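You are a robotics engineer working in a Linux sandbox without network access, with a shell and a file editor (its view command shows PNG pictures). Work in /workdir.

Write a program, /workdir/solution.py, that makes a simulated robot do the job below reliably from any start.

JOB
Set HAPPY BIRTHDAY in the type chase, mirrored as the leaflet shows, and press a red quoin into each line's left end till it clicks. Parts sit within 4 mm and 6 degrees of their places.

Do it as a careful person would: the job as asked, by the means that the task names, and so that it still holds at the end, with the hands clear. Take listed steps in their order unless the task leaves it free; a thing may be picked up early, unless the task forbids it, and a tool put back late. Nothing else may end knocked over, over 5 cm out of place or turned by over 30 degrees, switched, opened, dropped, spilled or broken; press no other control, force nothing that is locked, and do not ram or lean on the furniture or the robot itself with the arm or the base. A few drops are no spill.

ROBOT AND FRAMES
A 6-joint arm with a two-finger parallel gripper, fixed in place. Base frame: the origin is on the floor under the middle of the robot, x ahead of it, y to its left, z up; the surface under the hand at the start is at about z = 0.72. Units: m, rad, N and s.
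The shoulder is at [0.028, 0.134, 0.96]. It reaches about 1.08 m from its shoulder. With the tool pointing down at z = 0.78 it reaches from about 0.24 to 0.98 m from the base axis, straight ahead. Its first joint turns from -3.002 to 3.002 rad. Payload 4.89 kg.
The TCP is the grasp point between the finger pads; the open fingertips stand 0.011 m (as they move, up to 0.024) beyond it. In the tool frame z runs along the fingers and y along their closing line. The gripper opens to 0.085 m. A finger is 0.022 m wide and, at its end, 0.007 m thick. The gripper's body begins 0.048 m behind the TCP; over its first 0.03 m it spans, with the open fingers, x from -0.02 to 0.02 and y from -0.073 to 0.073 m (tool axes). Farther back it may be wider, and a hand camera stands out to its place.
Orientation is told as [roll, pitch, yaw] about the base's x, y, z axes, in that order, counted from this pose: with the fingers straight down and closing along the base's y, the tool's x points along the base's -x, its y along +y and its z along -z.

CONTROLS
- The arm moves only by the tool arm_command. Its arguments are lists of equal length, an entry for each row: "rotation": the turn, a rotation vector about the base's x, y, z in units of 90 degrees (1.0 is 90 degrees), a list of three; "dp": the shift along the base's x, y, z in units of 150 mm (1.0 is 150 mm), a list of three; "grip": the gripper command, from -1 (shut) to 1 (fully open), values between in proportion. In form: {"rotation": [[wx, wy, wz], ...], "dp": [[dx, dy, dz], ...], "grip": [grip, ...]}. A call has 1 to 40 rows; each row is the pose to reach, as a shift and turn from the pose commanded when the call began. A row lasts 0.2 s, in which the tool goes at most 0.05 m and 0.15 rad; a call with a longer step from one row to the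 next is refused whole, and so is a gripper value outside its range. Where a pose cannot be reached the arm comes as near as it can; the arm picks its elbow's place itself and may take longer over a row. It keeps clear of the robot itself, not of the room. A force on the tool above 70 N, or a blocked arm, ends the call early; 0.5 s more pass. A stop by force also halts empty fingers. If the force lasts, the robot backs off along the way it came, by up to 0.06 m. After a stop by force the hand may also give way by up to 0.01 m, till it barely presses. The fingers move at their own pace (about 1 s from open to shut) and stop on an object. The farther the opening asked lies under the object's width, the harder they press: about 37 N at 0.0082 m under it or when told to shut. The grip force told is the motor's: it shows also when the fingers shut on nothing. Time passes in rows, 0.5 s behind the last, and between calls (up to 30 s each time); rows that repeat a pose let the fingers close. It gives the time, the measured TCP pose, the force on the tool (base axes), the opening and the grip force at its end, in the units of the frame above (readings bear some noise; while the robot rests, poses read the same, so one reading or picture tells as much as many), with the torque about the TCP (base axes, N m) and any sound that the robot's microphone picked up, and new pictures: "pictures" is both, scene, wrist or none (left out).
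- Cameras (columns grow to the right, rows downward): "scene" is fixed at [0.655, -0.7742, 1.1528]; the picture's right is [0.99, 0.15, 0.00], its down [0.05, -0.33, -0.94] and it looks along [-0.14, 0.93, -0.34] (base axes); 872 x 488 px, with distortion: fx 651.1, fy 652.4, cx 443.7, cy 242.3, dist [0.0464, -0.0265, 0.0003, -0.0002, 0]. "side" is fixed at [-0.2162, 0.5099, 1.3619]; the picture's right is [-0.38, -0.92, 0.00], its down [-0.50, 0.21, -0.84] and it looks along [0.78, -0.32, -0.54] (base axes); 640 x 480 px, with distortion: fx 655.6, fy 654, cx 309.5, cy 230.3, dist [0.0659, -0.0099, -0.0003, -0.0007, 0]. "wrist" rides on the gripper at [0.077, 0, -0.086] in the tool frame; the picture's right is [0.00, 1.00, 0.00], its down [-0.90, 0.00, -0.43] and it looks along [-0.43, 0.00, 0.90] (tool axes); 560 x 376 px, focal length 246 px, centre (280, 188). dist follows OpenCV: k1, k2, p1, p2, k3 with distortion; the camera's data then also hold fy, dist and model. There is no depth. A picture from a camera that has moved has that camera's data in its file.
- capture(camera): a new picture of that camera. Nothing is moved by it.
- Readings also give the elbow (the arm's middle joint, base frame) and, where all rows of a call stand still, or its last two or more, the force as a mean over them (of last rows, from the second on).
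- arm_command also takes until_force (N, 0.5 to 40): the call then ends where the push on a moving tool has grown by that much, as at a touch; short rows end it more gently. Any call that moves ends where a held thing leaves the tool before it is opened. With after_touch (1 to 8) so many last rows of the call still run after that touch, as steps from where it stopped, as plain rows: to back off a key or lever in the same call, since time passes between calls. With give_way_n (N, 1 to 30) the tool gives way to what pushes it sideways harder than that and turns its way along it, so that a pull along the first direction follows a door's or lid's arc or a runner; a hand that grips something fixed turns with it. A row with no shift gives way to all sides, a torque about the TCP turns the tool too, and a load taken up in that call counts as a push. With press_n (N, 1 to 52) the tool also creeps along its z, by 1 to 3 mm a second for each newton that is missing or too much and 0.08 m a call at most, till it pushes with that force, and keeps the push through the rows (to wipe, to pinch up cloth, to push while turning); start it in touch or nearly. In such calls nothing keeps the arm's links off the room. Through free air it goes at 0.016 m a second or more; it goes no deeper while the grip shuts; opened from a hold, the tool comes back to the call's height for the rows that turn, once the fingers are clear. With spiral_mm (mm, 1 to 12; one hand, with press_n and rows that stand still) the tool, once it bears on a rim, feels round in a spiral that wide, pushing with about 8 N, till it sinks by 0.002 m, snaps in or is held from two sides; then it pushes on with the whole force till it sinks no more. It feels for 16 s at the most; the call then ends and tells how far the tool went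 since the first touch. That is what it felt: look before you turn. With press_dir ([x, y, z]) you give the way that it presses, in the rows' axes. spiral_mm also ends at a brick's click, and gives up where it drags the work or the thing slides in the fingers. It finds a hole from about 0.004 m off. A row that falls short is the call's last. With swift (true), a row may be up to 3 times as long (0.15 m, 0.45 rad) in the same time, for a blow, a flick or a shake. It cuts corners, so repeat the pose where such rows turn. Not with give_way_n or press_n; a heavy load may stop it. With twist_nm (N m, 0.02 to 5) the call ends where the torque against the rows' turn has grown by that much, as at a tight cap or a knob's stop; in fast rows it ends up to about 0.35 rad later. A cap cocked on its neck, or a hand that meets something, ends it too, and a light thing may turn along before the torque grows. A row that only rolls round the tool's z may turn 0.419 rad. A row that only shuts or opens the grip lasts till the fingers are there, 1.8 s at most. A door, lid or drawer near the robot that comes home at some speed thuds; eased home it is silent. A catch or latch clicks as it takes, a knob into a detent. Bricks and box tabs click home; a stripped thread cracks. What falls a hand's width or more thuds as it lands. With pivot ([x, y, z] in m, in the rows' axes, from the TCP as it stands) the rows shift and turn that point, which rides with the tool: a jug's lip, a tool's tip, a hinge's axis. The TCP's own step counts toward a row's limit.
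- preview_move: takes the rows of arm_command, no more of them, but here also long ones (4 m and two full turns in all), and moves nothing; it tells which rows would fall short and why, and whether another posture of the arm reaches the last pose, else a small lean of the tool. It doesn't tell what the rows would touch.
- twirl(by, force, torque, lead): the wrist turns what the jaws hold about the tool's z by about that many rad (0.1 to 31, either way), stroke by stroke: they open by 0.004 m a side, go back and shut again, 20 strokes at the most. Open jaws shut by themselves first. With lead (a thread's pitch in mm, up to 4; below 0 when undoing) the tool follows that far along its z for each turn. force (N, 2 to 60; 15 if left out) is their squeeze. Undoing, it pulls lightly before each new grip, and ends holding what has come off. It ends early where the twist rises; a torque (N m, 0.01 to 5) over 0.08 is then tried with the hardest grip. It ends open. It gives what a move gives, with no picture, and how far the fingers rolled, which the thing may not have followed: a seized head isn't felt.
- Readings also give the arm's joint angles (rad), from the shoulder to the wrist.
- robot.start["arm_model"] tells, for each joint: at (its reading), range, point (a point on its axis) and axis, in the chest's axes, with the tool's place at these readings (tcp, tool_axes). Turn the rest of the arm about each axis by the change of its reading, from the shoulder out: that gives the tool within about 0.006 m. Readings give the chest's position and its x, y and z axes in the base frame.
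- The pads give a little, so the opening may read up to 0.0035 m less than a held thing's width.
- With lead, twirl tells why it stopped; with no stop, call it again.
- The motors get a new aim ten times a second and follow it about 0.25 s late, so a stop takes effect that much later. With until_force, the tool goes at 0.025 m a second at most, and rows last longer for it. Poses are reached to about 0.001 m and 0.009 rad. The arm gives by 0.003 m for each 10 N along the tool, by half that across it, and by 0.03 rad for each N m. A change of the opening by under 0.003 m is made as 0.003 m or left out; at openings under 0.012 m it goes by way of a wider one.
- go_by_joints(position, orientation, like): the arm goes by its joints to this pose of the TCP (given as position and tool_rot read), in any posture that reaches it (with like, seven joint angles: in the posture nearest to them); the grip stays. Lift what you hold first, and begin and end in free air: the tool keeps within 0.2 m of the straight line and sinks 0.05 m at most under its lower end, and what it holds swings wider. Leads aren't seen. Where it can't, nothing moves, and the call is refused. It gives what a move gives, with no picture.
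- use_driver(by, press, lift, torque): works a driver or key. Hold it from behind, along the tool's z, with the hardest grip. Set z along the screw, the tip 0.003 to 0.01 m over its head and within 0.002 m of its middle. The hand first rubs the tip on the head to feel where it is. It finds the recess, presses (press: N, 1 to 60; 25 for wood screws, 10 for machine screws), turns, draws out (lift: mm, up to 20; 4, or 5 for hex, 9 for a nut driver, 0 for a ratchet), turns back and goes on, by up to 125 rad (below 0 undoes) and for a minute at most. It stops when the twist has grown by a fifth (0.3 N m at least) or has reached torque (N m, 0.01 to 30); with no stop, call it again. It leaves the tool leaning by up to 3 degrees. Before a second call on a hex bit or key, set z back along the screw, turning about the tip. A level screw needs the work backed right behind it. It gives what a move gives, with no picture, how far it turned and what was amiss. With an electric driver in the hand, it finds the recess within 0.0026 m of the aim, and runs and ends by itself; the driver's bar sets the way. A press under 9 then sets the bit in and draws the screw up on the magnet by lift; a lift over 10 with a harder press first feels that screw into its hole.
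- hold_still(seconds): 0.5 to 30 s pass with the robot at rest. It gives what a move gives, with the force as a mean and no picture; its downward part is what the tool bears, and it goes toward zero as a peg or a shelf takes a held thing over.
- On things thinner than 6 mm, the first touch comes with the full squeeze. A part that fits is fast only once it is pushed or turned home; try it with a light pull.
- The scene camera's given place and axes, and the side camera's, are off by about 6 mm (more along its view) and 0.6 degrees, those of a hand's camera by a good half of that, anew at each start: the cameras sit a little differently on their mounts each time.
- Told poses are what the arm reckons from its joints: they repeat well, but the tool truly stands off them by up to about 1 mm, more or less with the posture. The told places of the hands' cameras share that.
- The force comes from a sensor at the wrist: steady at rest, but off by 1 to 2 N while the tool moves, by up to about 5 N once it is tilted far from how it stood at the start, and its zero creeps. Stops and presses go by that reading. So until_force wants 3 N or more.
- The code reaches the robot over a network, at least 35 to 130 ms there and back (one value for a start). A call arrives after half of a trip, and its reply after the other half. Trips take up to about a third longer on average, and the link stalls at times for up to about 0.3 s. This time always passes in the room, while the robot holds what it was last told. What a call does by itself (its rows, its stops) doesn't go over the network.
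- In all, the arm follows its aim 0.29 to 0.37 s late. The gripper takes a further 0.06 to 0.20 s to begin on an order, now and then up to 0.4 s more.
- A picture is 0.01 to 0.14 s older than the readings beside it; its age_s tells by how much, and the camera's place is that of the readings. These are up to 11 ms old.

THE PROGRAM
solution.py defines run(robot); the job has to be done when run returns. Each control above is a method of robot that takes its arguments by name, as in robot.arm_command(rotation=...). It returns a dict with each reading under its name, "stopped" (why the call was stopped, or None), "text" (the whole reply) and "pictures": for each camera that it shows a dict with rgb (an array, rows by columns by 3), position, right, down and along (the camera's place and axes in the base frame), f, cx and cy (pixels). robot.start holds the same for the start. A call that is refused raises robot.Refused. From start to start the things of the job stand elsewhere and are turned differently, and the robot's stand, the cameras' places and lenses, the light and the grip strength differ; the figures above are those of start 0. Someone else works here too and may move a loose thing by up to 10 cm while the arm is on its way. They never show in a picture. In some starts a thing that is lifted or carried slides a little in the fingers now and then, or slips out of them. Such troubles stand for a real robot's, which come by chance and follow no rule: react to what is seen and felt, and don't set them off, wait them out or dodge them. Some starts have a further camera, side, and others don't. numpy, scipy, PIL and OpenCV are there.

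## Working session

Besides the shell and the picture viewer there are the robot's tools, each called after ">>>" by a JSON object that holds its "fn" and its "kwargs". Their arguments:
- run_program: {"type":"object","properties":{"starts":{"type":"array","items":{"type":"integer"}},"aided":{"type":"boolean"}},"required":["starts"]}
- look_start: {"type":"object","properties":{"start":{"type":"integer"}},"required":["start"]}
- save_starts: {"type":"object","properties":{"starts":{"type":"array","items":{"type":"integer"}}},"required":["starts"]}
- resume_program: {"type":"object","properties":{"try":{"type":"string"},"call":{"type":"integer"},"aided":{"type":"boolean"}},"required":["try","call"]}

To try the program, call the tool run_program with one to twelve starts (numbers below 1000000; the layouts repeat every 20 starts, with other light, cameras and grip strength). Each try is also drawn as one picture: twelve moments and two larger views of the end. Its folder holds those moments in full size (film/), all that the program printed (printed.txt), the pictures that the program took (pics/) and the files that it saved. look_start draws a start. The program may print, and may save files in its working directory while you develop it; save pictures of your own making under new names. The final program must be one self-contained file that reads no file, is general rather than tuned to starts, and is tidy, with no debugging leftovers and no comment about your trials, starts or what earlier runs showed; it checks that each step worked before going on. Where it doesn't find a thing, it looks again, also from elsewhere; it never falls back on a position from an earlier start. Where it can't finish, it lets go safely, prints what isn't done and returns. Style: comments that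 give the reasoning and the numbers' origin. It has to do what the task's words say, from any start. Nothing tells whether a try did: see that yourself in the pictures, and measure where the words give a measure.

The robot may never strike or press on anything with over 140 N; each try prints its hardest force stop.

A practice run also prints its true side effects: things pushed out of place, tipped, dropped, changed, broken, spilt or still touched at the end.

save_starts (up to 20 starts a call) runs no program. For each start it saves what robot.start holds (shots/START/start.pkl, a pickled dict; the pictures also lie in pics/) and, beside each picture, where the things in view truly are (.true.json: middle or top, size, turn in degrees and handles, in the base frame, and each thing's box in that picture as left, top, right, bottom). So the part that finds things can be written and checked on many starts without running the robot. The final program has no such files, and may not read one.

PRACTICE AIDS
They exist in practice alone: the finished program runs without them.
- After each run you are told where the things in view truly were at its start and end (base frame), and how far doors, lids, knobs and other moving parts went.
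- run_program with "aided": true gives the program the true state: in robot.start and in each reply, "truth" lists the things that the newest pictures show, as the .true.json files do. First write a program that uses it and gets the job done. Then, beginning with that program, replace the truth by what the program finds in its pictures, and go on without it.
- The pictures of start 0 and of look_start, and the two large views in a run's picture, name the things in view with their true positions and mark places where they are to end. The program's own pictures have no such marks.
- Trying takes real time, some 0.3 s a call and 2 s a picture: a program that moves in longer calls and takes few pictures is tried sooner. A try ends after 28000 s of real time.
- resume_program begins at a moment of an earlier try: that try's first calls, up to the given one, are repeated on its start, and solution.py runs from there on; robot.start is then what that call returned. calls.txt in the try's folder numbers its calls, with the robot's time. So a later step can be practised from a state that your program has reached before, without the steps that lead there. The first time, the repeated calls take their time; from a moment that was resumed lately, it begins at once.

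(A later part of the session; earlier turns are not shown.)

View /workdir/w/leaf.png

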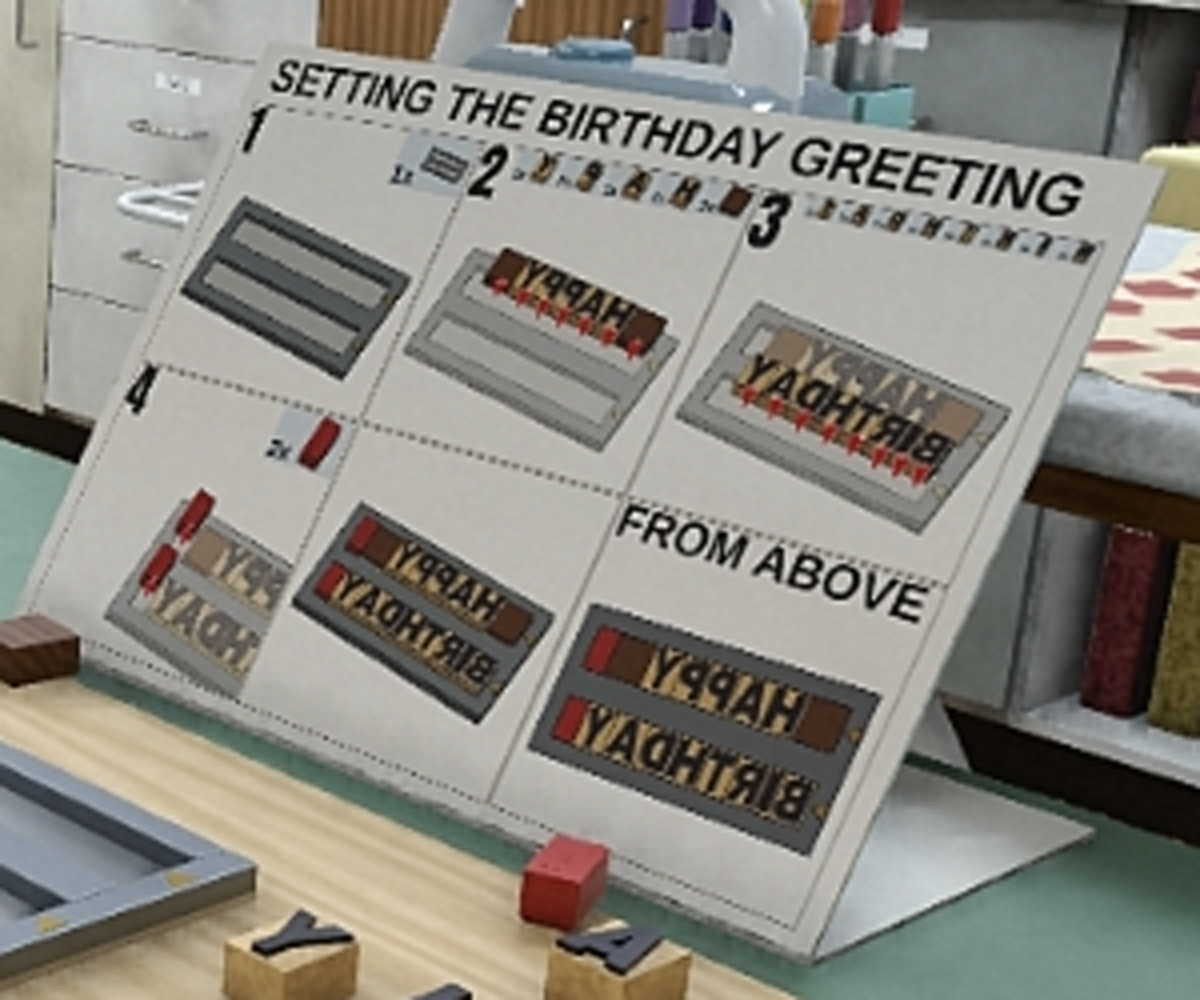

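View /workdir/w/sc0.png

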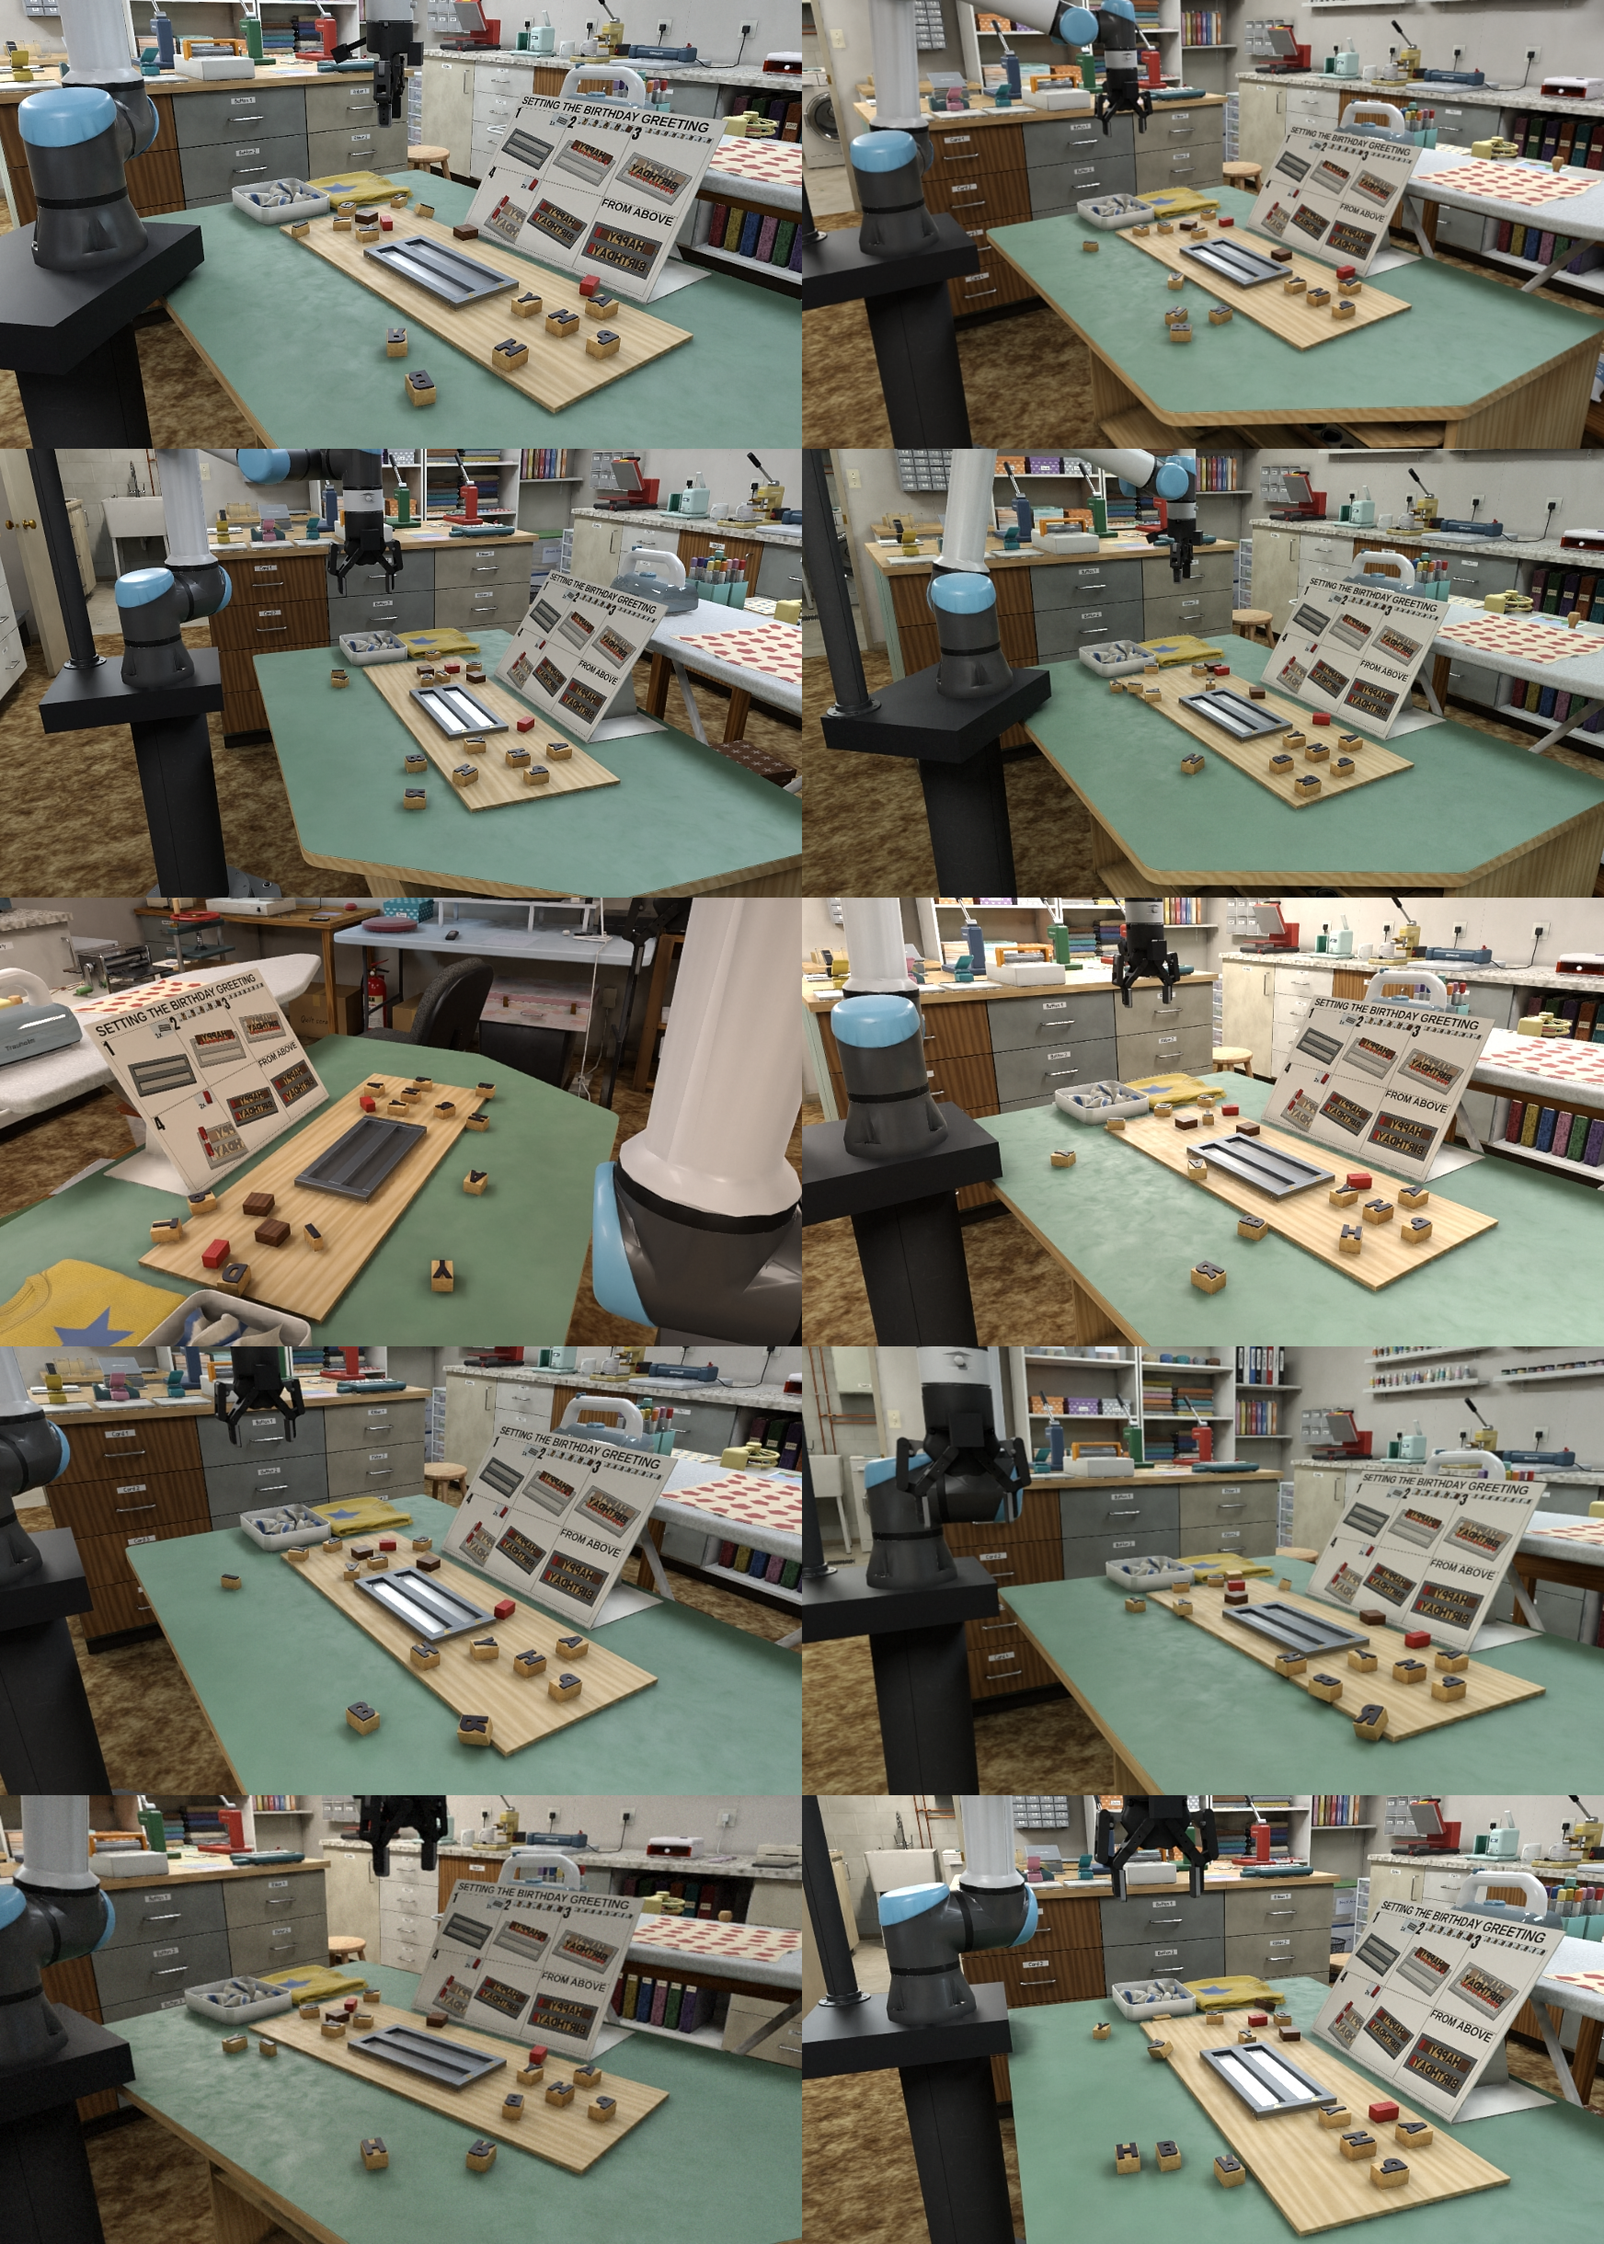

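View /workdir/w/wr0.png

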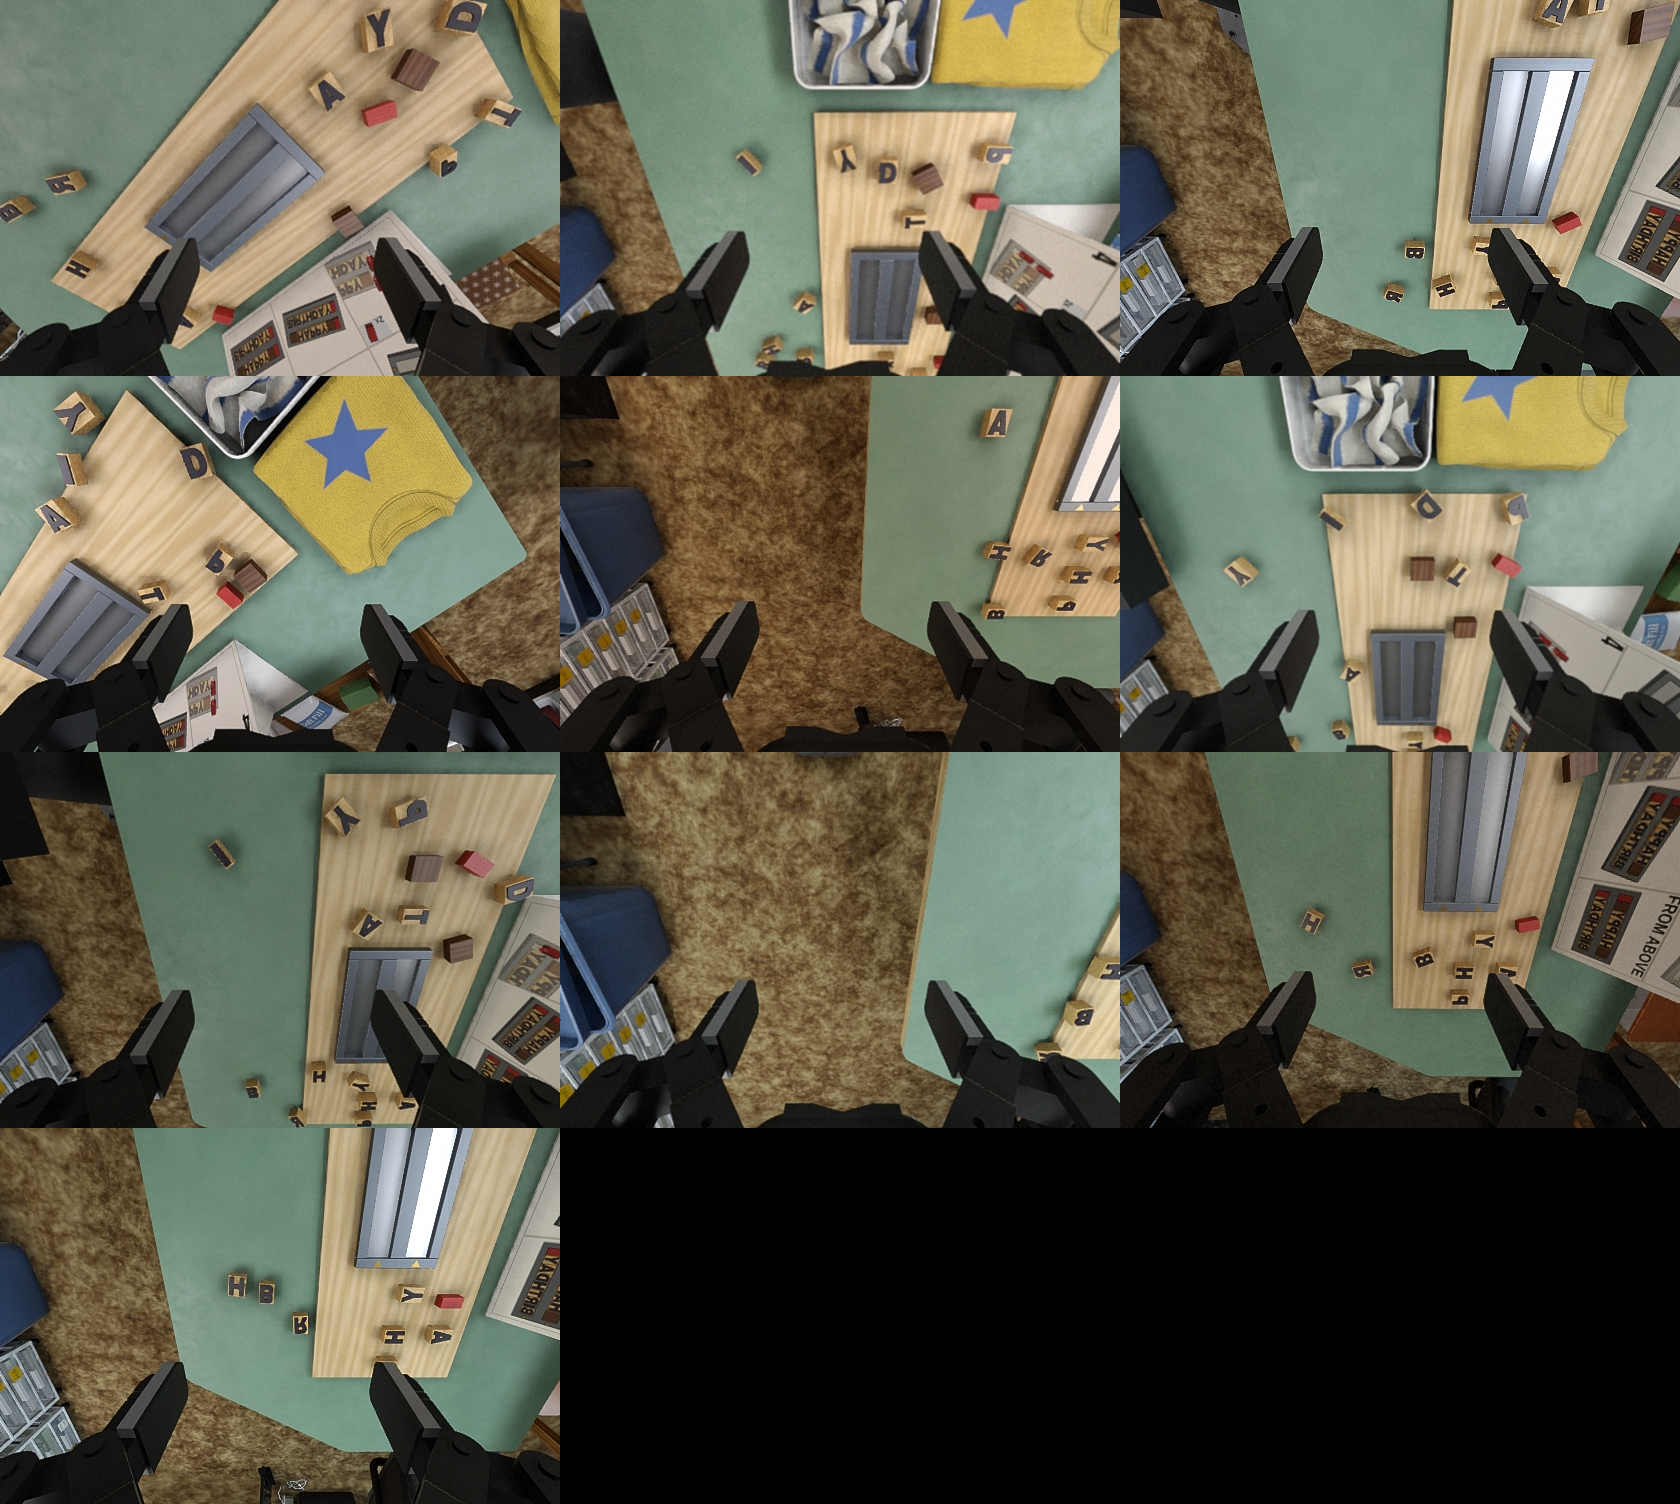

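View /workdir/w/sc1.png

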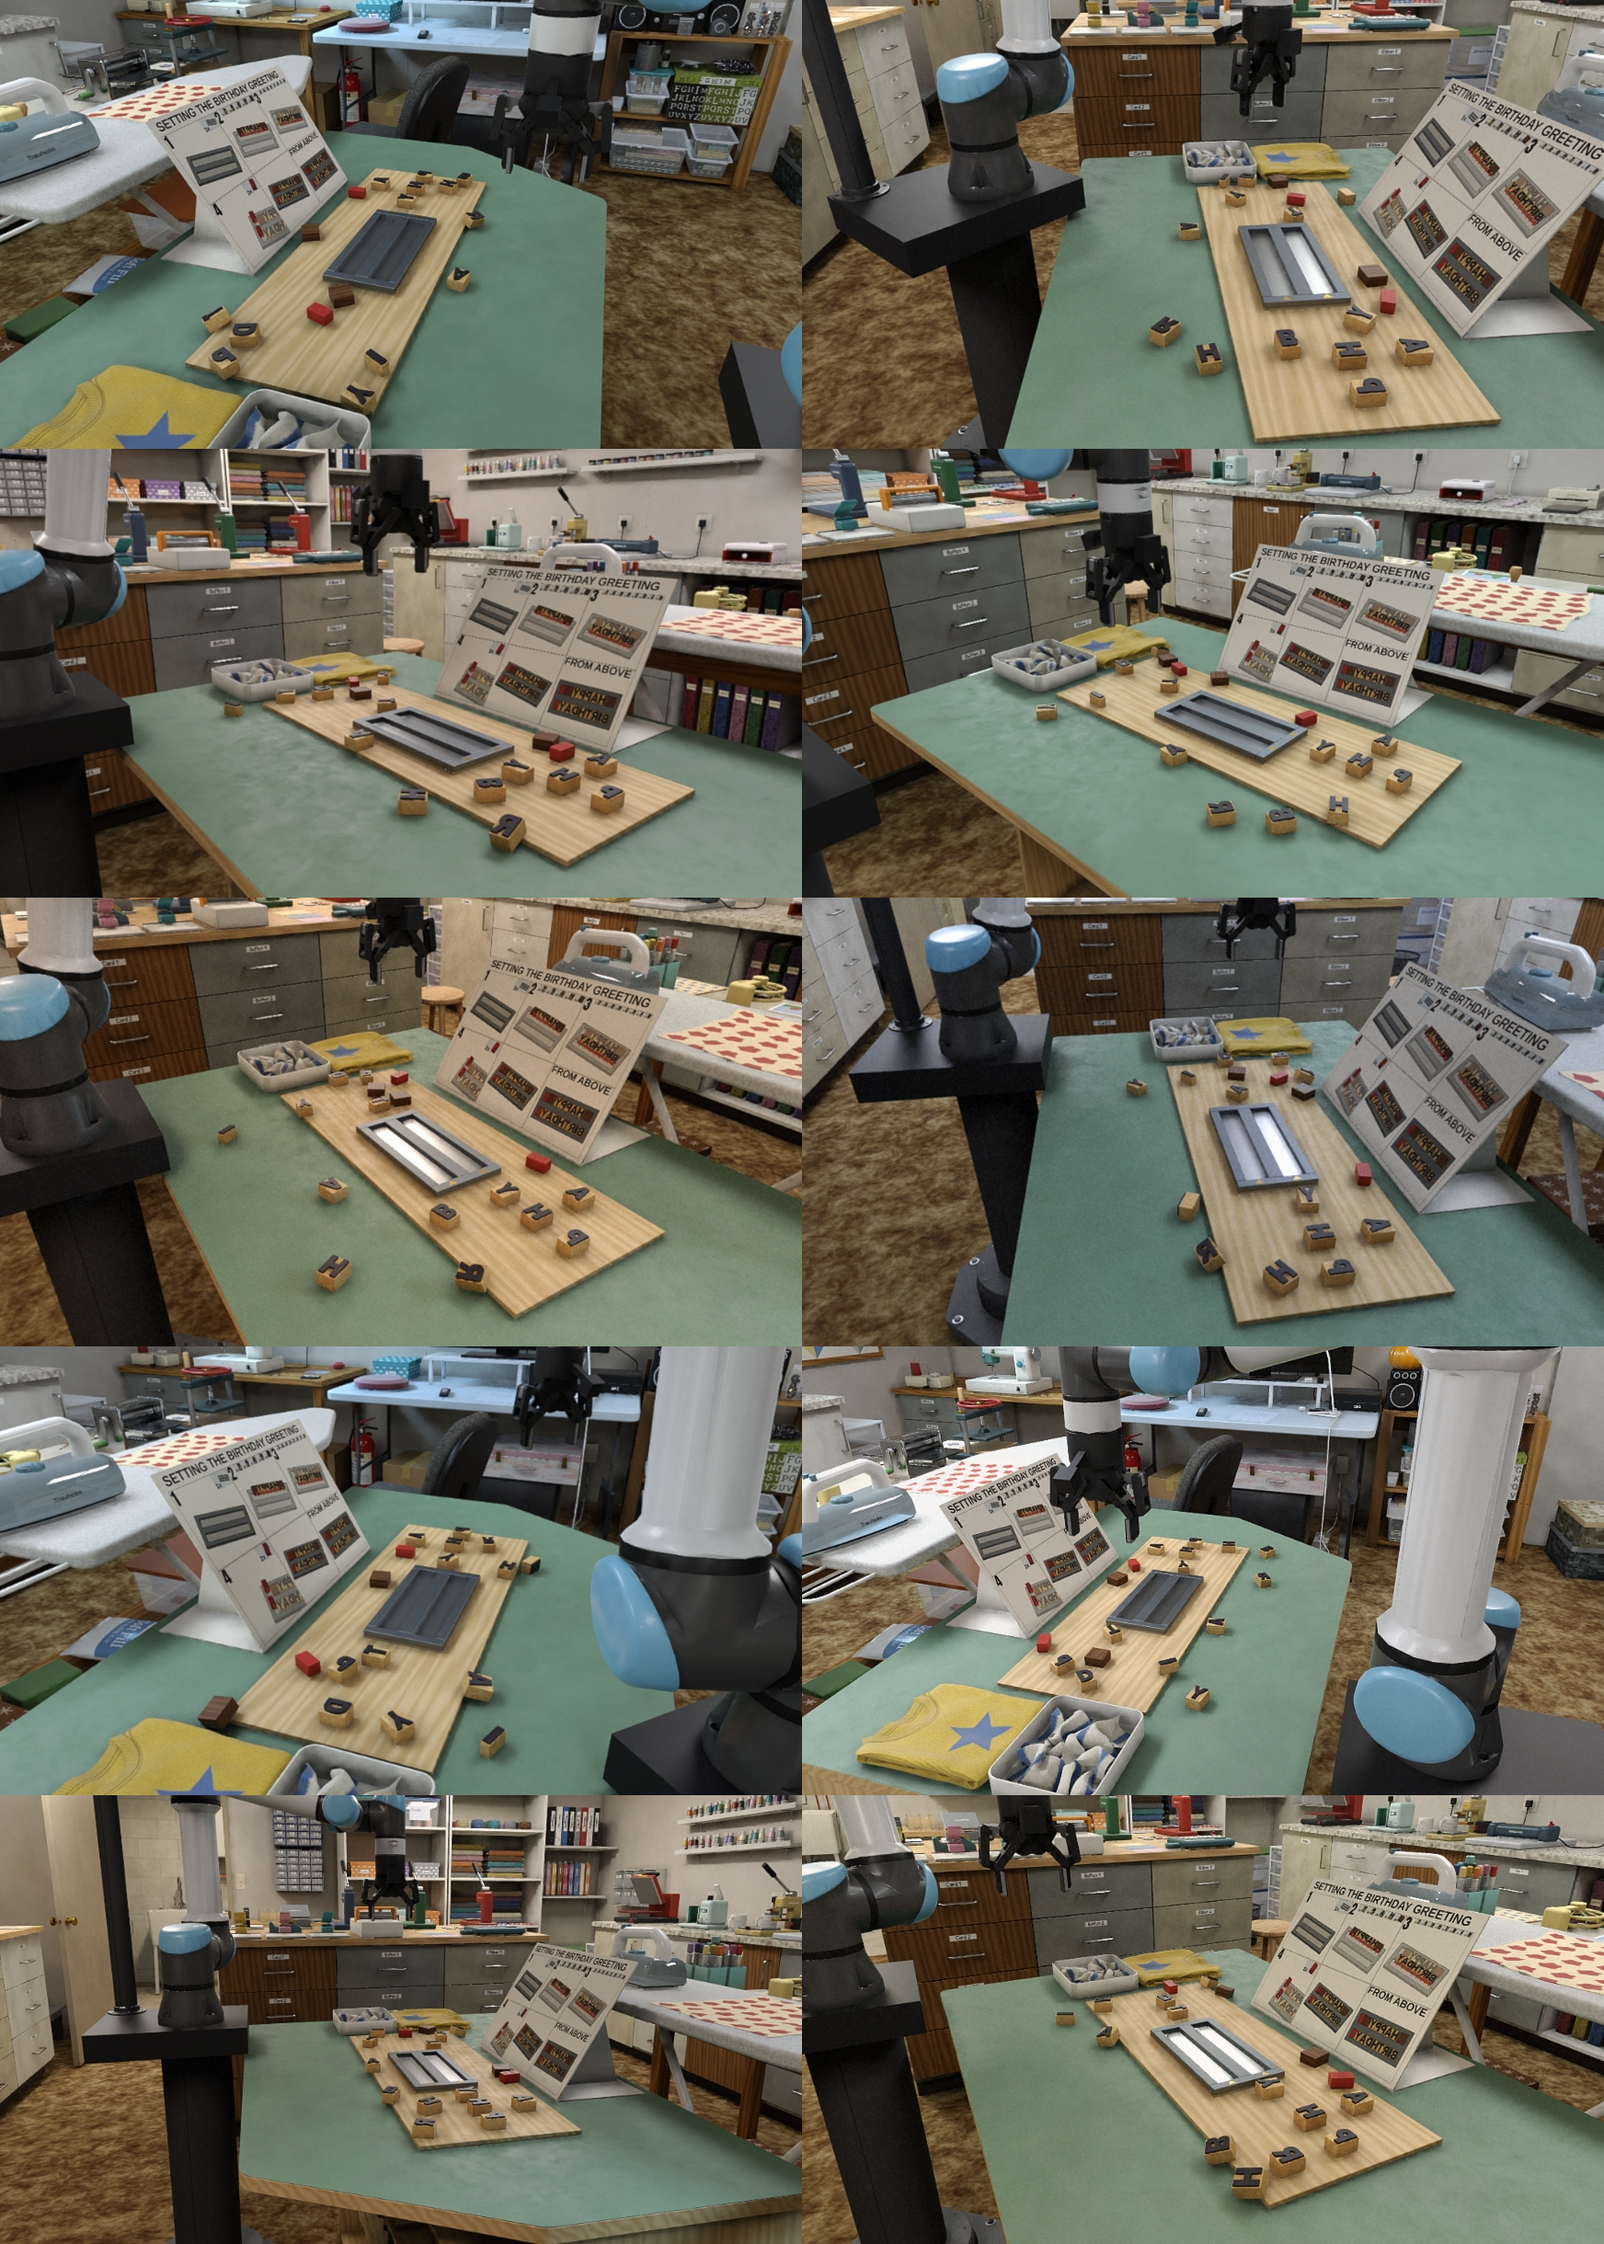

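```bash
cd /workdir; cat > w/tr.py <<'E'
import json,glob,numpy as np
for i in range(20):
    T={}
    for f in glob.glob(f'shots/{i}/pics/*.true.json'):
        for t in json.load(open(f))['things']:
            T[(t['name'],tuple(t['centre']))]=t
    print('---',i,len(T))
    if i<3 :
      for k,t in sorted(T.items()):
        print('  ',t['name'],t['centre'],t['size'],t['yaw'],t['tilt'],t['foot_top_z'],{a:b for a,b in t.items() if a not in('name','centre','size','yaw','tilt','foot_top_z','box')})
    else:
      print([(t['name'].split()[1],t['tilt'],t['foot_top_z']) for t in T.values() if t['tilt']>0], sorted(set(t['foot_top_z'][0] for t in T.values())), set(t['name'] for t in T.values() if 'block' not in t['name']))
    P=np.array([t['centre'] for t in T.values()])
    r=np.hypot(P[:,0],P[:,1]); print('   r',r.min().round(3),r.max().round(3), 'mind',np.sort(np.linalg.norm(P[:,None,:2]-P[None,:,:2],axis=2)[np.triu_indices(len(P),1)])[:4].round(3))
E
python3 w/tr.py
```

```text
--- 0 16
   letter a block [0.412, 0.291, 0.741] [0.03, 0.036, 0.023] 130.0 0 [0.729, 0.752] {}
   letter a block [0.812, 0.058, 0.741] [0.03, 0.036, 0.023] -45.0 0 [0.729, 0.752] {}
   letter b block [0.579, -0.169, 0.732] [0.026, 0.036, 0.023] 27.0 0 [0.72, 0.743] {}
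   letter d block [0.337, 0.426, 0.741] [0.028, 0.036, 0.023] -9.0 0 [0.729, 0.752] {}
   letter h block [0.681, -0.095, 0.741] [0.028, 0.036, 0.023] 140.0 0 [0.729, 0.752] {}
   letter h block [0.752, -0.002, 0.741] [0.028, 0.036, 0.023] -45.0 0 [0.729, 0.752] {}
   letter i block [0.28, 0.29, 0.741] [0.013, 0.036, 0.023] -25.0 0 [0.729, 0.752] {}
   letter p block [0.5, 0.457, 0.739] [0.024, 0.036, 0.023] -57.0 25 [0.72, 0.758] {}
   letter p block [0.798, -0.049, 0.741] [0.024, 0.036, 0.023] -45.0 0 [0.729, 0.752] {}
   letter r block [0.534, -0.075, 0.732] [0.026, 0.036, 0.023] -169.0 0 [0.72, 0.743] {}
   letter t block [0.436, 0.506, 0.741] [0.024, 0.036, 0.023] -18.0 0 [0.729, 0.752] {}
   letter y block [0.349, 0.339, 0.741] [0.027, 0.036, 0.023] 106.0 0 [0.729, 0.752] {}
   letter y block [0.705, 0.045, 0.741] [0.027, 0.036, 0.023] -45.0 0 [0.729, 0.752] {}
   spacing block [0.388, 0.391, 0.738] [0.033, 0.036, 0.019] -23.0 0 [0.729, 0.748] {}
   spacing block [0.597, 0.337, 0.738] [0.033, 0.036, 0.019] -52.0 0 [0.729, 0.748] {}
   spring quoin [0.803, 0.127, 0.739] [0.02, 0.036, 0.021] -24.0 0 [0.729, 0.75] {}
   r 0.403 0.814 mind [0.062 0.065 0.066 0.066]
--- 1 16
   letter a block [0.442, 0.454, 0.732] [0.03, 0.036, 0.023] -128.0 0 [0.72, 0.743] {}
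   letter a block [0.683, 0.715, 0.741] [0.03, 0.036, 0.023] 0.0 0 [0.729, 0.752] {}
   letter b block [0.636, 0.349, 0.732] [0.026, 0.036, 0.023] -37.0 0 [0.72, 0.743] {}
   letter d block [0.153, 0.595, 0.741] [0.028, 0.036, 0.023] -88.0 0 [0.729, 0.752] {}
   letter h block [0.579, 0.373, 0.732] [0.028, 0.036, 0.023] -150.0 0 [0.72, 0.743] {}
   letter h block [0.683, 0.63, 0.741] [0.028, 0.036, 0.023] 0.0 0 [0.729, 0.752] {}
   letter i block [0.144, 0.391, 0.732] [0.013, 0.036, 0.023] -53.0 0 [0.72, 0.743] {}
   letter p block [0.127, 0.747, 0.741] [0.024, 0.036, 0.023] 178.0 0 [0.729, 0.752] {}
   letter p block [0.749, 0.63, 0.741] [0.024, 0.036, 0.023] 0.0 0 [0.729, 0.752] {}
   letter r block [0.62, 0.444, 0.732] [0.026, 0.036, 0.023] 9.0 0 [0.72, 0.743] {}
   letter t block [0.238, 0.645, 0.741] [0.024, 0.036, 0.023] -177.0 0 [0.729, 0.752] {}
   letter y block [0.134, 0.534, 0.741] [0.027, 0.036, 0.023] -74.0 0 [0.729, 0.752] {}
   letter y block [0.617, 0.63, 0.741] [0.027, 0.036, 0.023] 0.0 0 [0.729, 0.752] {}
   spacing block [0.167, 0.657, 0.738] [0.033, 0.036, 0.019] 121.0 0 [0.729, 0.748] {}
   spacing block [0.47, 0.719, 0.738] [0.033, 0.036, 0.019] 1.0 0 [0.729, 0.748] {}
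   spring quoin [0.628, 0.761, 0.739] [0.02, 0.036, 0.021] -178.0 0 [0.729, 0.75] {}
   r 0.417 0.989 mind [0.062 0.064 0.064 0.066]
--- 2 16
   letter a block [0.15, 0.609, 0.741] [0.03, 0.036, 0.023] 74.0 0 [0.729, 0.752] {}
   letter a block [0.583, 0.715, 0.741] [0.03, 0.036, 0.023] 0.0 0 [0.729, 0.752] {}
   letter b block [0.525, 0.453, 0.732] [0.026, 0.036, 0.023] 177.0 0 [0.72, 0.743] {}
   letter d block [0.099, 0.759, 0.741] [0.028, 0.036, 0.023] 142.0 0 [0.729, 0.752] {}
   letter h block [0.583, 0.63, 0.741] [0.028, 0.036, 0.023] 0.0 0 [0.729, 0.752] {}
   letter h block [0.609, 0.515, 0.741] [0.028, 0.036, 0.023] -155.0 0 [0.729, 0.752] {}
   letter i block [0.011, 0.416, 0.732] [0.013, 0.036, 0.023] -15.0 0 [0.72, 0.743] {}
   letter p block [-0.026, 0.69, 0.741] [0.024, 0.036, 0.023] -170.0 0 [0.729, 0.752] {}
   letter p block [0.649, 0.63, 0.741] [0.024, 0.036, 0.023] 0.0 0 [0.729, 0.752] {}
   letter r block [0.639, 0.413, 0.732] [0.026, 0.036, 0.023] 158.0 0 [0.72, 0.743] {}
   letter t block [0.14, 0.655, 0.741] [0.024, 0.036, 0.023] 98.0 0 [0.729, 0.752] {}
   letter y block [0.062, 0.41, 0.732] [0.027, 0.036, 0.023] -35.0 0 [0.72, 0.743] {}
   letter y block [0.51, 0.577, 0.741] [0.027, 0.036, 0.023] -6.0 0 [0.729, 0.752] {}
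   spacing block [0.081, 0.63, 0.738] [0.033, 0.036, 0.019] 0.0 0 [0.729, 0.748] {}
   spacing block [0.168, 0.733, 0.738] [0.033, 0.036, 0.019] -76.0 0 [0.729, 0.748] {}
   spring quoin [0.458, 0.714, 0.739] [0.02, 0.036, 0.021] -148.0 0 [0.729, 0.75] {}
   r 0.415 0.923 mind [0.047 0.051 0.064 0.066]
--- 3 16
[] [0.72, 0.729] {'spring quoin'}
   r 0.368 0.847 mind [0.051 0.062 0.066 0.066]
--- 4 16
[] [0.72, 0.729] {'spring quoin'}
   r 0.431 0.989 mind [0.06  0.065 0.066 0.066]
--- 5 16
[] [0.72, 0.729] {'spring quoin'}
   r 0.286 0.883 mind [0.053 0.065 0.066 0.066]
--- 6 16
[('r', 18, [0.72, 0.755])] [0.72, 0.729] {'spring quoin'}
   r 0.394 0.989 mind [0.066 0.066 0.068 0.072]
--- 7 16
[('p', 23, [0.72, 0.757]), ('r', 20, [0.72, 0.756]), ('t', 79, [0.72, 0.747])] [0.72, 0.729] {'spring quoin'}
   r 0.434 0.99 mind [0.066 0.069 0.085 0.085]
--- 8 16
[] [0.72, 0.729] {'spring quoin'}
   r 0.349 0.919 mind [0.062 0.066 0.066 0.068]
--- 9 16
[('block', 22, [0.72, 0.75]), ('a', 25, [0.72, 0.759]), ('i', 90, [0.72, 0.733])] [0.72, 0.729] {'spring quoin'}
   r 0.32 0.919 mind [0.052 0.066 0.066 0.072]
--- 10 16
[('r', 17, [0.72, 0.754]), ('t', 26, [0.72, 0.758])] [0.72, 0.729] {'spring quoin'}
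   r 0.561 0.962 mind [0.056 0.057 0.066 0.066]
--- 11 16
[('p', 90, [0.72, 0.744])] [0.72, 0.729] {'spring quoin'}
   r 0.431 0.852 mind [0.052 0.066 0.067 0.069]
--- 12 16
[('r', 18, [0.72, 0.754])] [0.72, 0.729] {'spring quoin'}
   r 0.336 0.919 mind [0.05  0.064 0.066 0.066]
--- 13 16
[('p', 19, [0.72, 0.755])] [0.72, 0.729] {'spring quoin'}
   r 0.479 0.962 mind [0.062 0.066 0.066 0.081]
--- 14 16
[('r', 21, [0.72, 0.756])] [0.72, 0.729] {'spring quoin'}
   r 0.259 0.847 mind [0.053 0.062 0.066 0.066]
--- 15 16
[('b', 90, [0.72, 0.745]), ('r', 28, [0.72, 0.753]), ('t', 24, [0.72, 0.756])] [0.72, 0.729] {'spring quoin'}
   r 0.361 0.919 mind [0.066 0.07  0.074 0.08 ]
--- 16 16
[('block', 22, [0.72, 0.756]), ('a', 16, [0.72, 0.754]), ('b', 90, [0.72, 0.745])] [0.72, 0.729] {'spring quoin'}
   r 0.336 0.847 mind [0.055 0.065 0.066 0.066]
--- 17 16
[] [0.72, 0.729] {'spring quoin'}
   r 0.392 0.953 mind [0.065 0.066 0.07  0.073]
--- 18 16
[('d', 19, [0.72, 0.754])] [0.72, 0.729] {'spring quoin'}
   r 0.448 0.883 mind [0.05  0.066 0.066 0.084]
--- 19 16
[('block', 16, [0.72, 0.751]), ('a', 13, [0.72, 0.753]), ('p', 25, [0.72, 0.758]), ('b', 24, [0.72, 0.759]), ('h', 23, [0.72, 0.759])] [0.72, 0.729] {'spring quoin'}
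   r 0.428 0.99 mind [0.062 0.064 0.065 0.066]
```

```bash
cd /workdir; cat > w/base.py <<'E'
import numpy as np, cv2, pickle, time
from scipy.spatial.transform import Rotation as Rot
R0=np.diag([-1.,1.,-1.])
def Rz(a): return Rot.from_rotvec([0,0,a]).as_matrix()
def Ry(a): return Rot.from_rotvec([0,a,0]).as_matrix()
def toolR(rpy): return Rot.from_euler('xyz',rpy).as_matrix()@R0
class Arm:
    def __init__(s,robot):
        s.r=robot; s.last=robot.start; s.p=np.array(robot.start['position'],float); s.R=toolR(robot.start['tool_rot']); s.g=1.0; s.log=[]
    def go(s,p=None,R=None,g=None,step=0.045,ang=0.14,hold=0,pics=None,**kw):
        p=s.p if p is None else np.array(p,float); R=s.R if R is None else R; g=s.g if g is None else g
        w=Rot.from_matrix(R@s.R.T).as_rotvec(); d=p-s.p
        n=max(1,int(np.ceil(np.linalg.norm(d)/step)),int(np.ceil(np.linalg.norm(w)/ang)))
        f=[(i+1)/n for i in range(n)]+[1]*hold
        if pics: kw['pictures']=pics
        r=s.r.arm_command(rotation=[list(w*x/(np.pi/2)) for x in f],dp=[list(d*x/0.15) for x in f],grip=[g]*len(f),**kw)
        s.p,s.R,s.g=p,R,g; s.last=r
        if r['stopped']:
            print('STOP',r['stopped']); s.p=np.array(r['position']); s.R=toolR(r['tool_rot'])
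        if pics: s.log.append(r)
        return r
E
cat w/base.py > solution.py; cat >> solution.py <<'E'
def run(robot):
    a=Arm(robot)
    t=time.time()
    # start 1: chase along x, near (0.42,0.63)
    c=np.array([0.425,0.63,0.74])
    a.go([0.3,0.5,1.0])
    def look(tgt,yaw,h,pitch=0.0):
        R=Rz(yaw)@Ry(pitch)@R0
        along=R@np.array([-0.43,0,0.903]); cam=np.array(tgt)-along*h/(-along[2])
        p=cam-R@np.array([0.077,0,-0.086])
        r=a.go(p,R,hold=2,pics='wrist')
        print(p.round(4),r['position'],r['tool_rot'],r['joint angles'],r['clock'],round(time.time()-t,1))
        return r
    r=look(c+[0,-0.04,0],np.pi/2,0.28); print(r['text']); print(r.keys())
    look(c+[0,-0.02,0],np.pi/2,0.18)
    look(c+[0.08,0,0],np.pi/2,0.135)
    look(c+[-0.08,0,0],np.pi/2,0.135)
    look(c+[-0.08,0,0],np.pi/4,0.135)
    look(c+[-0.06,0,0],0,0.135)
    look(c+[0.1,0,0],0,0.135)
    look([0.62,0.63,0.74],0,0.14)
    look([0.68,0.68,0.74],np.pi/4,0.14)
    look([0.62,0.40,0.74],np.pi/2,0.14)
    look([0.17,0.62,0.74],np.pi/2,0.16)
    look([0.17,0.62,0.74],np.pi/2,0.14)
    look([0.42,0.5,0.74],np.pi/2,0.25)
    r=look([0.45,0.9,0.85],np.pi/2,0.14,pitch=-0.5)
    r=robot.capture(camera='scene'); print(r.keys())
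    pickle.dump(a.log,open('log.pkl','wb'))
E
```

```text
(no output)
```

>>> {"fn": "run_program", "kwargs": {"starts": [1], "aided": true}}

```text
start 1: the program ran to its end; ended at 34 s after 16 calls; force stops 0; side effects: none; picture: runs/003_start1/film.png
truly, at the start (base frame, m): spacing block middle [0.167, 0.657, 0.738], turned 121.0 degrees; letter h block middle [0.683, 0.63, 0.741], turned 0.0 degrees; letter a block middle [0.442, 0.454, 0.732], turned -128.0 degrees; letter p block middle [0.749, 0.63, 0.741], turned 0.0 degrees; letter p block middle [0.127, 0.747, 0.741], turned 178.0 degrees; letter y block middle [0.617, 0.63, 0.741], turned 0.0 degrees; spacing block middle [0.47, 0.719, 0.738], turned 1.0 degrees; letter b block middle [0.636, 0.349, 0.732], turned -37.0 degrees; letter i block middle [0.144, 0.391, 0.732], turned -53.0 degrees; letter r block middle [0.62, 0.444, 0.732], turned 9.0 degrees; letter t block middle [0.238, 0.645, 0.741], turned -177.0 degrees; letter h block middle [0.579, 0.373, 0.732], turned -150.0 degrees; letter d block middle [0.153, 0.595, 0.741], turned -88.0 degrees; letter a block middle [0.683, 0.715, 0.741], turned 0.0 degrees; letter y block middle [0.134, 0.534, 0.741], turned -74.0 degrees; spring quoin middle [0.628, 0.761, 0.739], turned -178.0 degrees
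truly, at the end (base frame, m): spacing block middle [0.167, 0.657, 0.738], turned 121.0 degrees; letter h block middle [0.683, 0.63, 0.741], turned 0.0 degrees; letter a block middle [0.442, 0.454, 0.732], turned -128.0 degrees; letter p block middle [0.749, 0.63, 0.741], turned 0.0 degrees; letter p block middle [0.127, 0.747, 0.741], turned 178.0 degrees; letter y block middle [0.617, 0.63, 0.741], turned 0.0 degrees; spacing block middle [0.47, 0.719, 0.738], turned 1.0 degrees; letter b block middle [0.636, 0.349, 0.732], turned -37.0 degrees; letter i block middle [0.144, 0.391, 0.732], turned -53.0 degrees; letter r block middle [0.62, 0.444, 0.732], turned 9.0 degrees; letter t block middle [0.238, 0.645, 0.741], turned -177.0 degrees; letter h block middle [0.579, 0.373, 0.732], turned -150.0 degrees; letter d block middle [0.153, 0.595, 0.741], turned -88.0 degrees; letter a block middle [0.683, 0.715, 0.741], turned 0.0 degrees; letter y block middle [0.134, 0.534, 0.741], turned -74.0 degrees; spring quoin middle [0.628, 0.761, 0.739], turned -178.0 degrees
, 0.5334, 0.9339] [0.002, -0.005, 1.571] [0.761, 0.433, 0.0, 1.587, 2.021, 1.566, -0.81] 5.2 6.2
clock: 5.2
position: [0.4247, 0.5334, 0.9339]
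tool_rot: [0.002, -0.005, 1.571]
wrist_force: [-0.3, 0.2, 0.0]
mean force: [-0.15, 0.41, 0.11]
torque: [-0.05, -0.05, 0.0]
width: 0.0852
grasp_force: 0.0
joint angles: [0.761, 0.433, 0.0, 1.587, 2.021, 1.566, -0.81]
elbow: [0.1839, 0.128, 1.3461]
joints allow a turn about the tool's z of: [3.84, -2.094]
chest position: [-0.0001, -0.0001, 0.9602]
chest axes: [[1.0, 0.0, 0.0], [0.0, 1.0, 0.0], [0.0, 0.0, 1.0]]
dict_keys(['stopped', 'text', 'clock', 'position', 'tool_rot', 'wrist_force', 'mean force', 'torque', 'width', 'grasp_force', 'joint angles', 'elbow', "joints allow a turn about the tool's z of", 'chest position', 'chest axes', 'truth', 'pictures'])
[0.425  0.6013 0.834 ] [0.4249, 0.6013, 0.8339] [0.003, 0.0, 1.571] [0.833, 0.67, 0.0, 1.485, 2.155, 1.569, -0.738] 6.9 8.9
[0.505  0.6427 0.789 ] [0.5045, 0.6425, 0.7889] [0.003, 0.0, 1.571] [0.792, 0.892, 0.0, 1.203, 2.093, 1.569, -0.778] 8.7 11.1
[0.345  0.6427 0.789 ] [0.3446, 0.6425, 0.7889] [0.002, 0.0, 1.571] [0.962, 0.731, 0.0, 1.515, 2.244, 1.569, -0.609] 10.6 13.6
[0.354 0.639 0.789] [0.3541, 0.6389, 0.789] [0.003, 0.0, 0.789] [0.946, 0.733, 0.0, 1.515, 2.248, 1.567, 0.159] 12.9 16.4
[0.3777 0.63   0.789 ] [0.3774, 0.6297, 0.7891] [0.003, 0.0, 0.0] [0.913, 0.735, 0.0, 1.51, 2.246, 1.569, 0.913] 15.2 19.6
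[0.5377 0.63   0.789 ] [0.5378, 0.6299, 0.7886] [0.003, 0.0, 0.0] [0.75, 0.911, 0.0, 1.166, 2.079, 1.567, 0.75] 17.1 22.0
[0.6303 0.63   0.794 ] [0.6302, 0.6298, 0.7938] [0.003, 0.0, 0.0] [0.675, 1.056, 0.0, 0.864, 1.92, 1.567, 0.675] 18.8 24.6
[0.6873 0.6873 0.794 ] [0.6831, 0.6828, 0.7929] [0.002, -0.004, 0.738] [0.686, 1.47, 0.0, 0.017, 1.492, 1.569, -0.052] 20.7 27.0
[0.62   0.4103 0.794 ] [0.6155, 0.4057, 0.794] [0.002, -0.005, 1.518] [0.433, 0.696, 0.0, 1.567, 2.264, 1.567, -1.086] 23.5 29.5
[0.17   0.6208 0.814 ] [0.1653, 0.6163, 0.8136] [0.002, -0.003, 1.518] [1.185, 0.55, 0.0, 1.768, 2.323, 1.569, -0.333] 27.0 33.2
[0.17   0.6303 0.794 ] [0.1649, 0.6253, 0.7938] [0.002, -0.003, 1.518] [1.19, 0.6, 0.0, 1.749, 2.353, 1.567, -0.328] 28.3 35.0
[0.42  0.458 0.904] [0.4152, 0.453, 0.9038] [0.002, -0.003, 1.518] [0.67, 0.319, 0.0, 1.841, 2.162, 1.567, -0.85] 31.0 37.6
[0.45   0.8153 0.9514] [0.4449, 0.8103, 0.9515] [0.028, -0.505, 1.513] [0.894, 0.84, 0.0, 1.042, 2.288, 1.264, -0.562] 33.9 40.7
dict_keys(['stopped', 'text', 'taken', 'truth', 'pictures'])
```

```bash
cd /workdir; ls runs/003_start1 runs/003_start1/pics | head -70; cat runs/003_start1/calls.txt | cut -c1-200 | head -20; cat > w/m2.py <<'E'
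import sys,pickle,cv2,numpy as np
# usage: m2.py log.pkl scale cols idx...
L=pickle.load(open(sys.argv[1],'rb')); s=float(sys.argv[2]); c=int(sys.argv[3]); idx=[int(x) for x in sys.argv[4:]]
ims=[cv2.resize(L[i]['pictures']['wrist']['rgb'],None,fx=s,fy=s,interpolation=cv2.INTER_CUBIC) for i in idx]
while len(ims)%c: ims.append(ims[0]*0)
cv2.imwrite('w/m.png',np.vstack([np.hstack(ims[i:i+c]) for i in range(0,len(ims),c)])[...,::-1])
E
python3 w/m2.py runs/003_start1/log.pkl 1.6 2 0 1 2 3 5 6
```

```text
runs/003_start1:
calls.txt
film
film.png
log.pkl
pics
printed.txt
solution.py

runs/003_start1/pics:
000_scene.json
000_scene.png
000_side.json
000_side.png
000_wrist.json
000_wrist.png
002_wrist.json
002_wrist.png
004_wrist.json
004_wrist.png
005_wrist.json
005_wrist.png
006_wrist.json
006_wrist.png
008_wrist.json
008_wrist.png
009_wrist.json
009_wrist.png
010_wrist.json
010_wrist.png
012_wrist.json
012_wrist.png
013_wrist.json
013_wrist.png
014_wrist.json
014_wrist.png
016_wrist.json
016_wrist.png
017_wrist.json
017_wrist.png
018_wrist.json
018_wrist.png
020_wrist.json
020_wrist.png
021_scene.json
021_scene.png
1 1.7 s arm_command
2 5.2 s arm_command
3 6.9 s arm_command
4 8.7 s arm_command
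5 10.6 s arm_command
6 12.9 s arm_command
7 15.2 s arm_command
8 17.1 s arm_command
9 18.8 s arm_command
10 20.7 s arm_command
11 23.5 s arm_command
12 27.0 s arm_command
13 28.3 s arm_command
14 31.0 s arm_command
15 33.9 s arm_command
16 34.0 s capture
```

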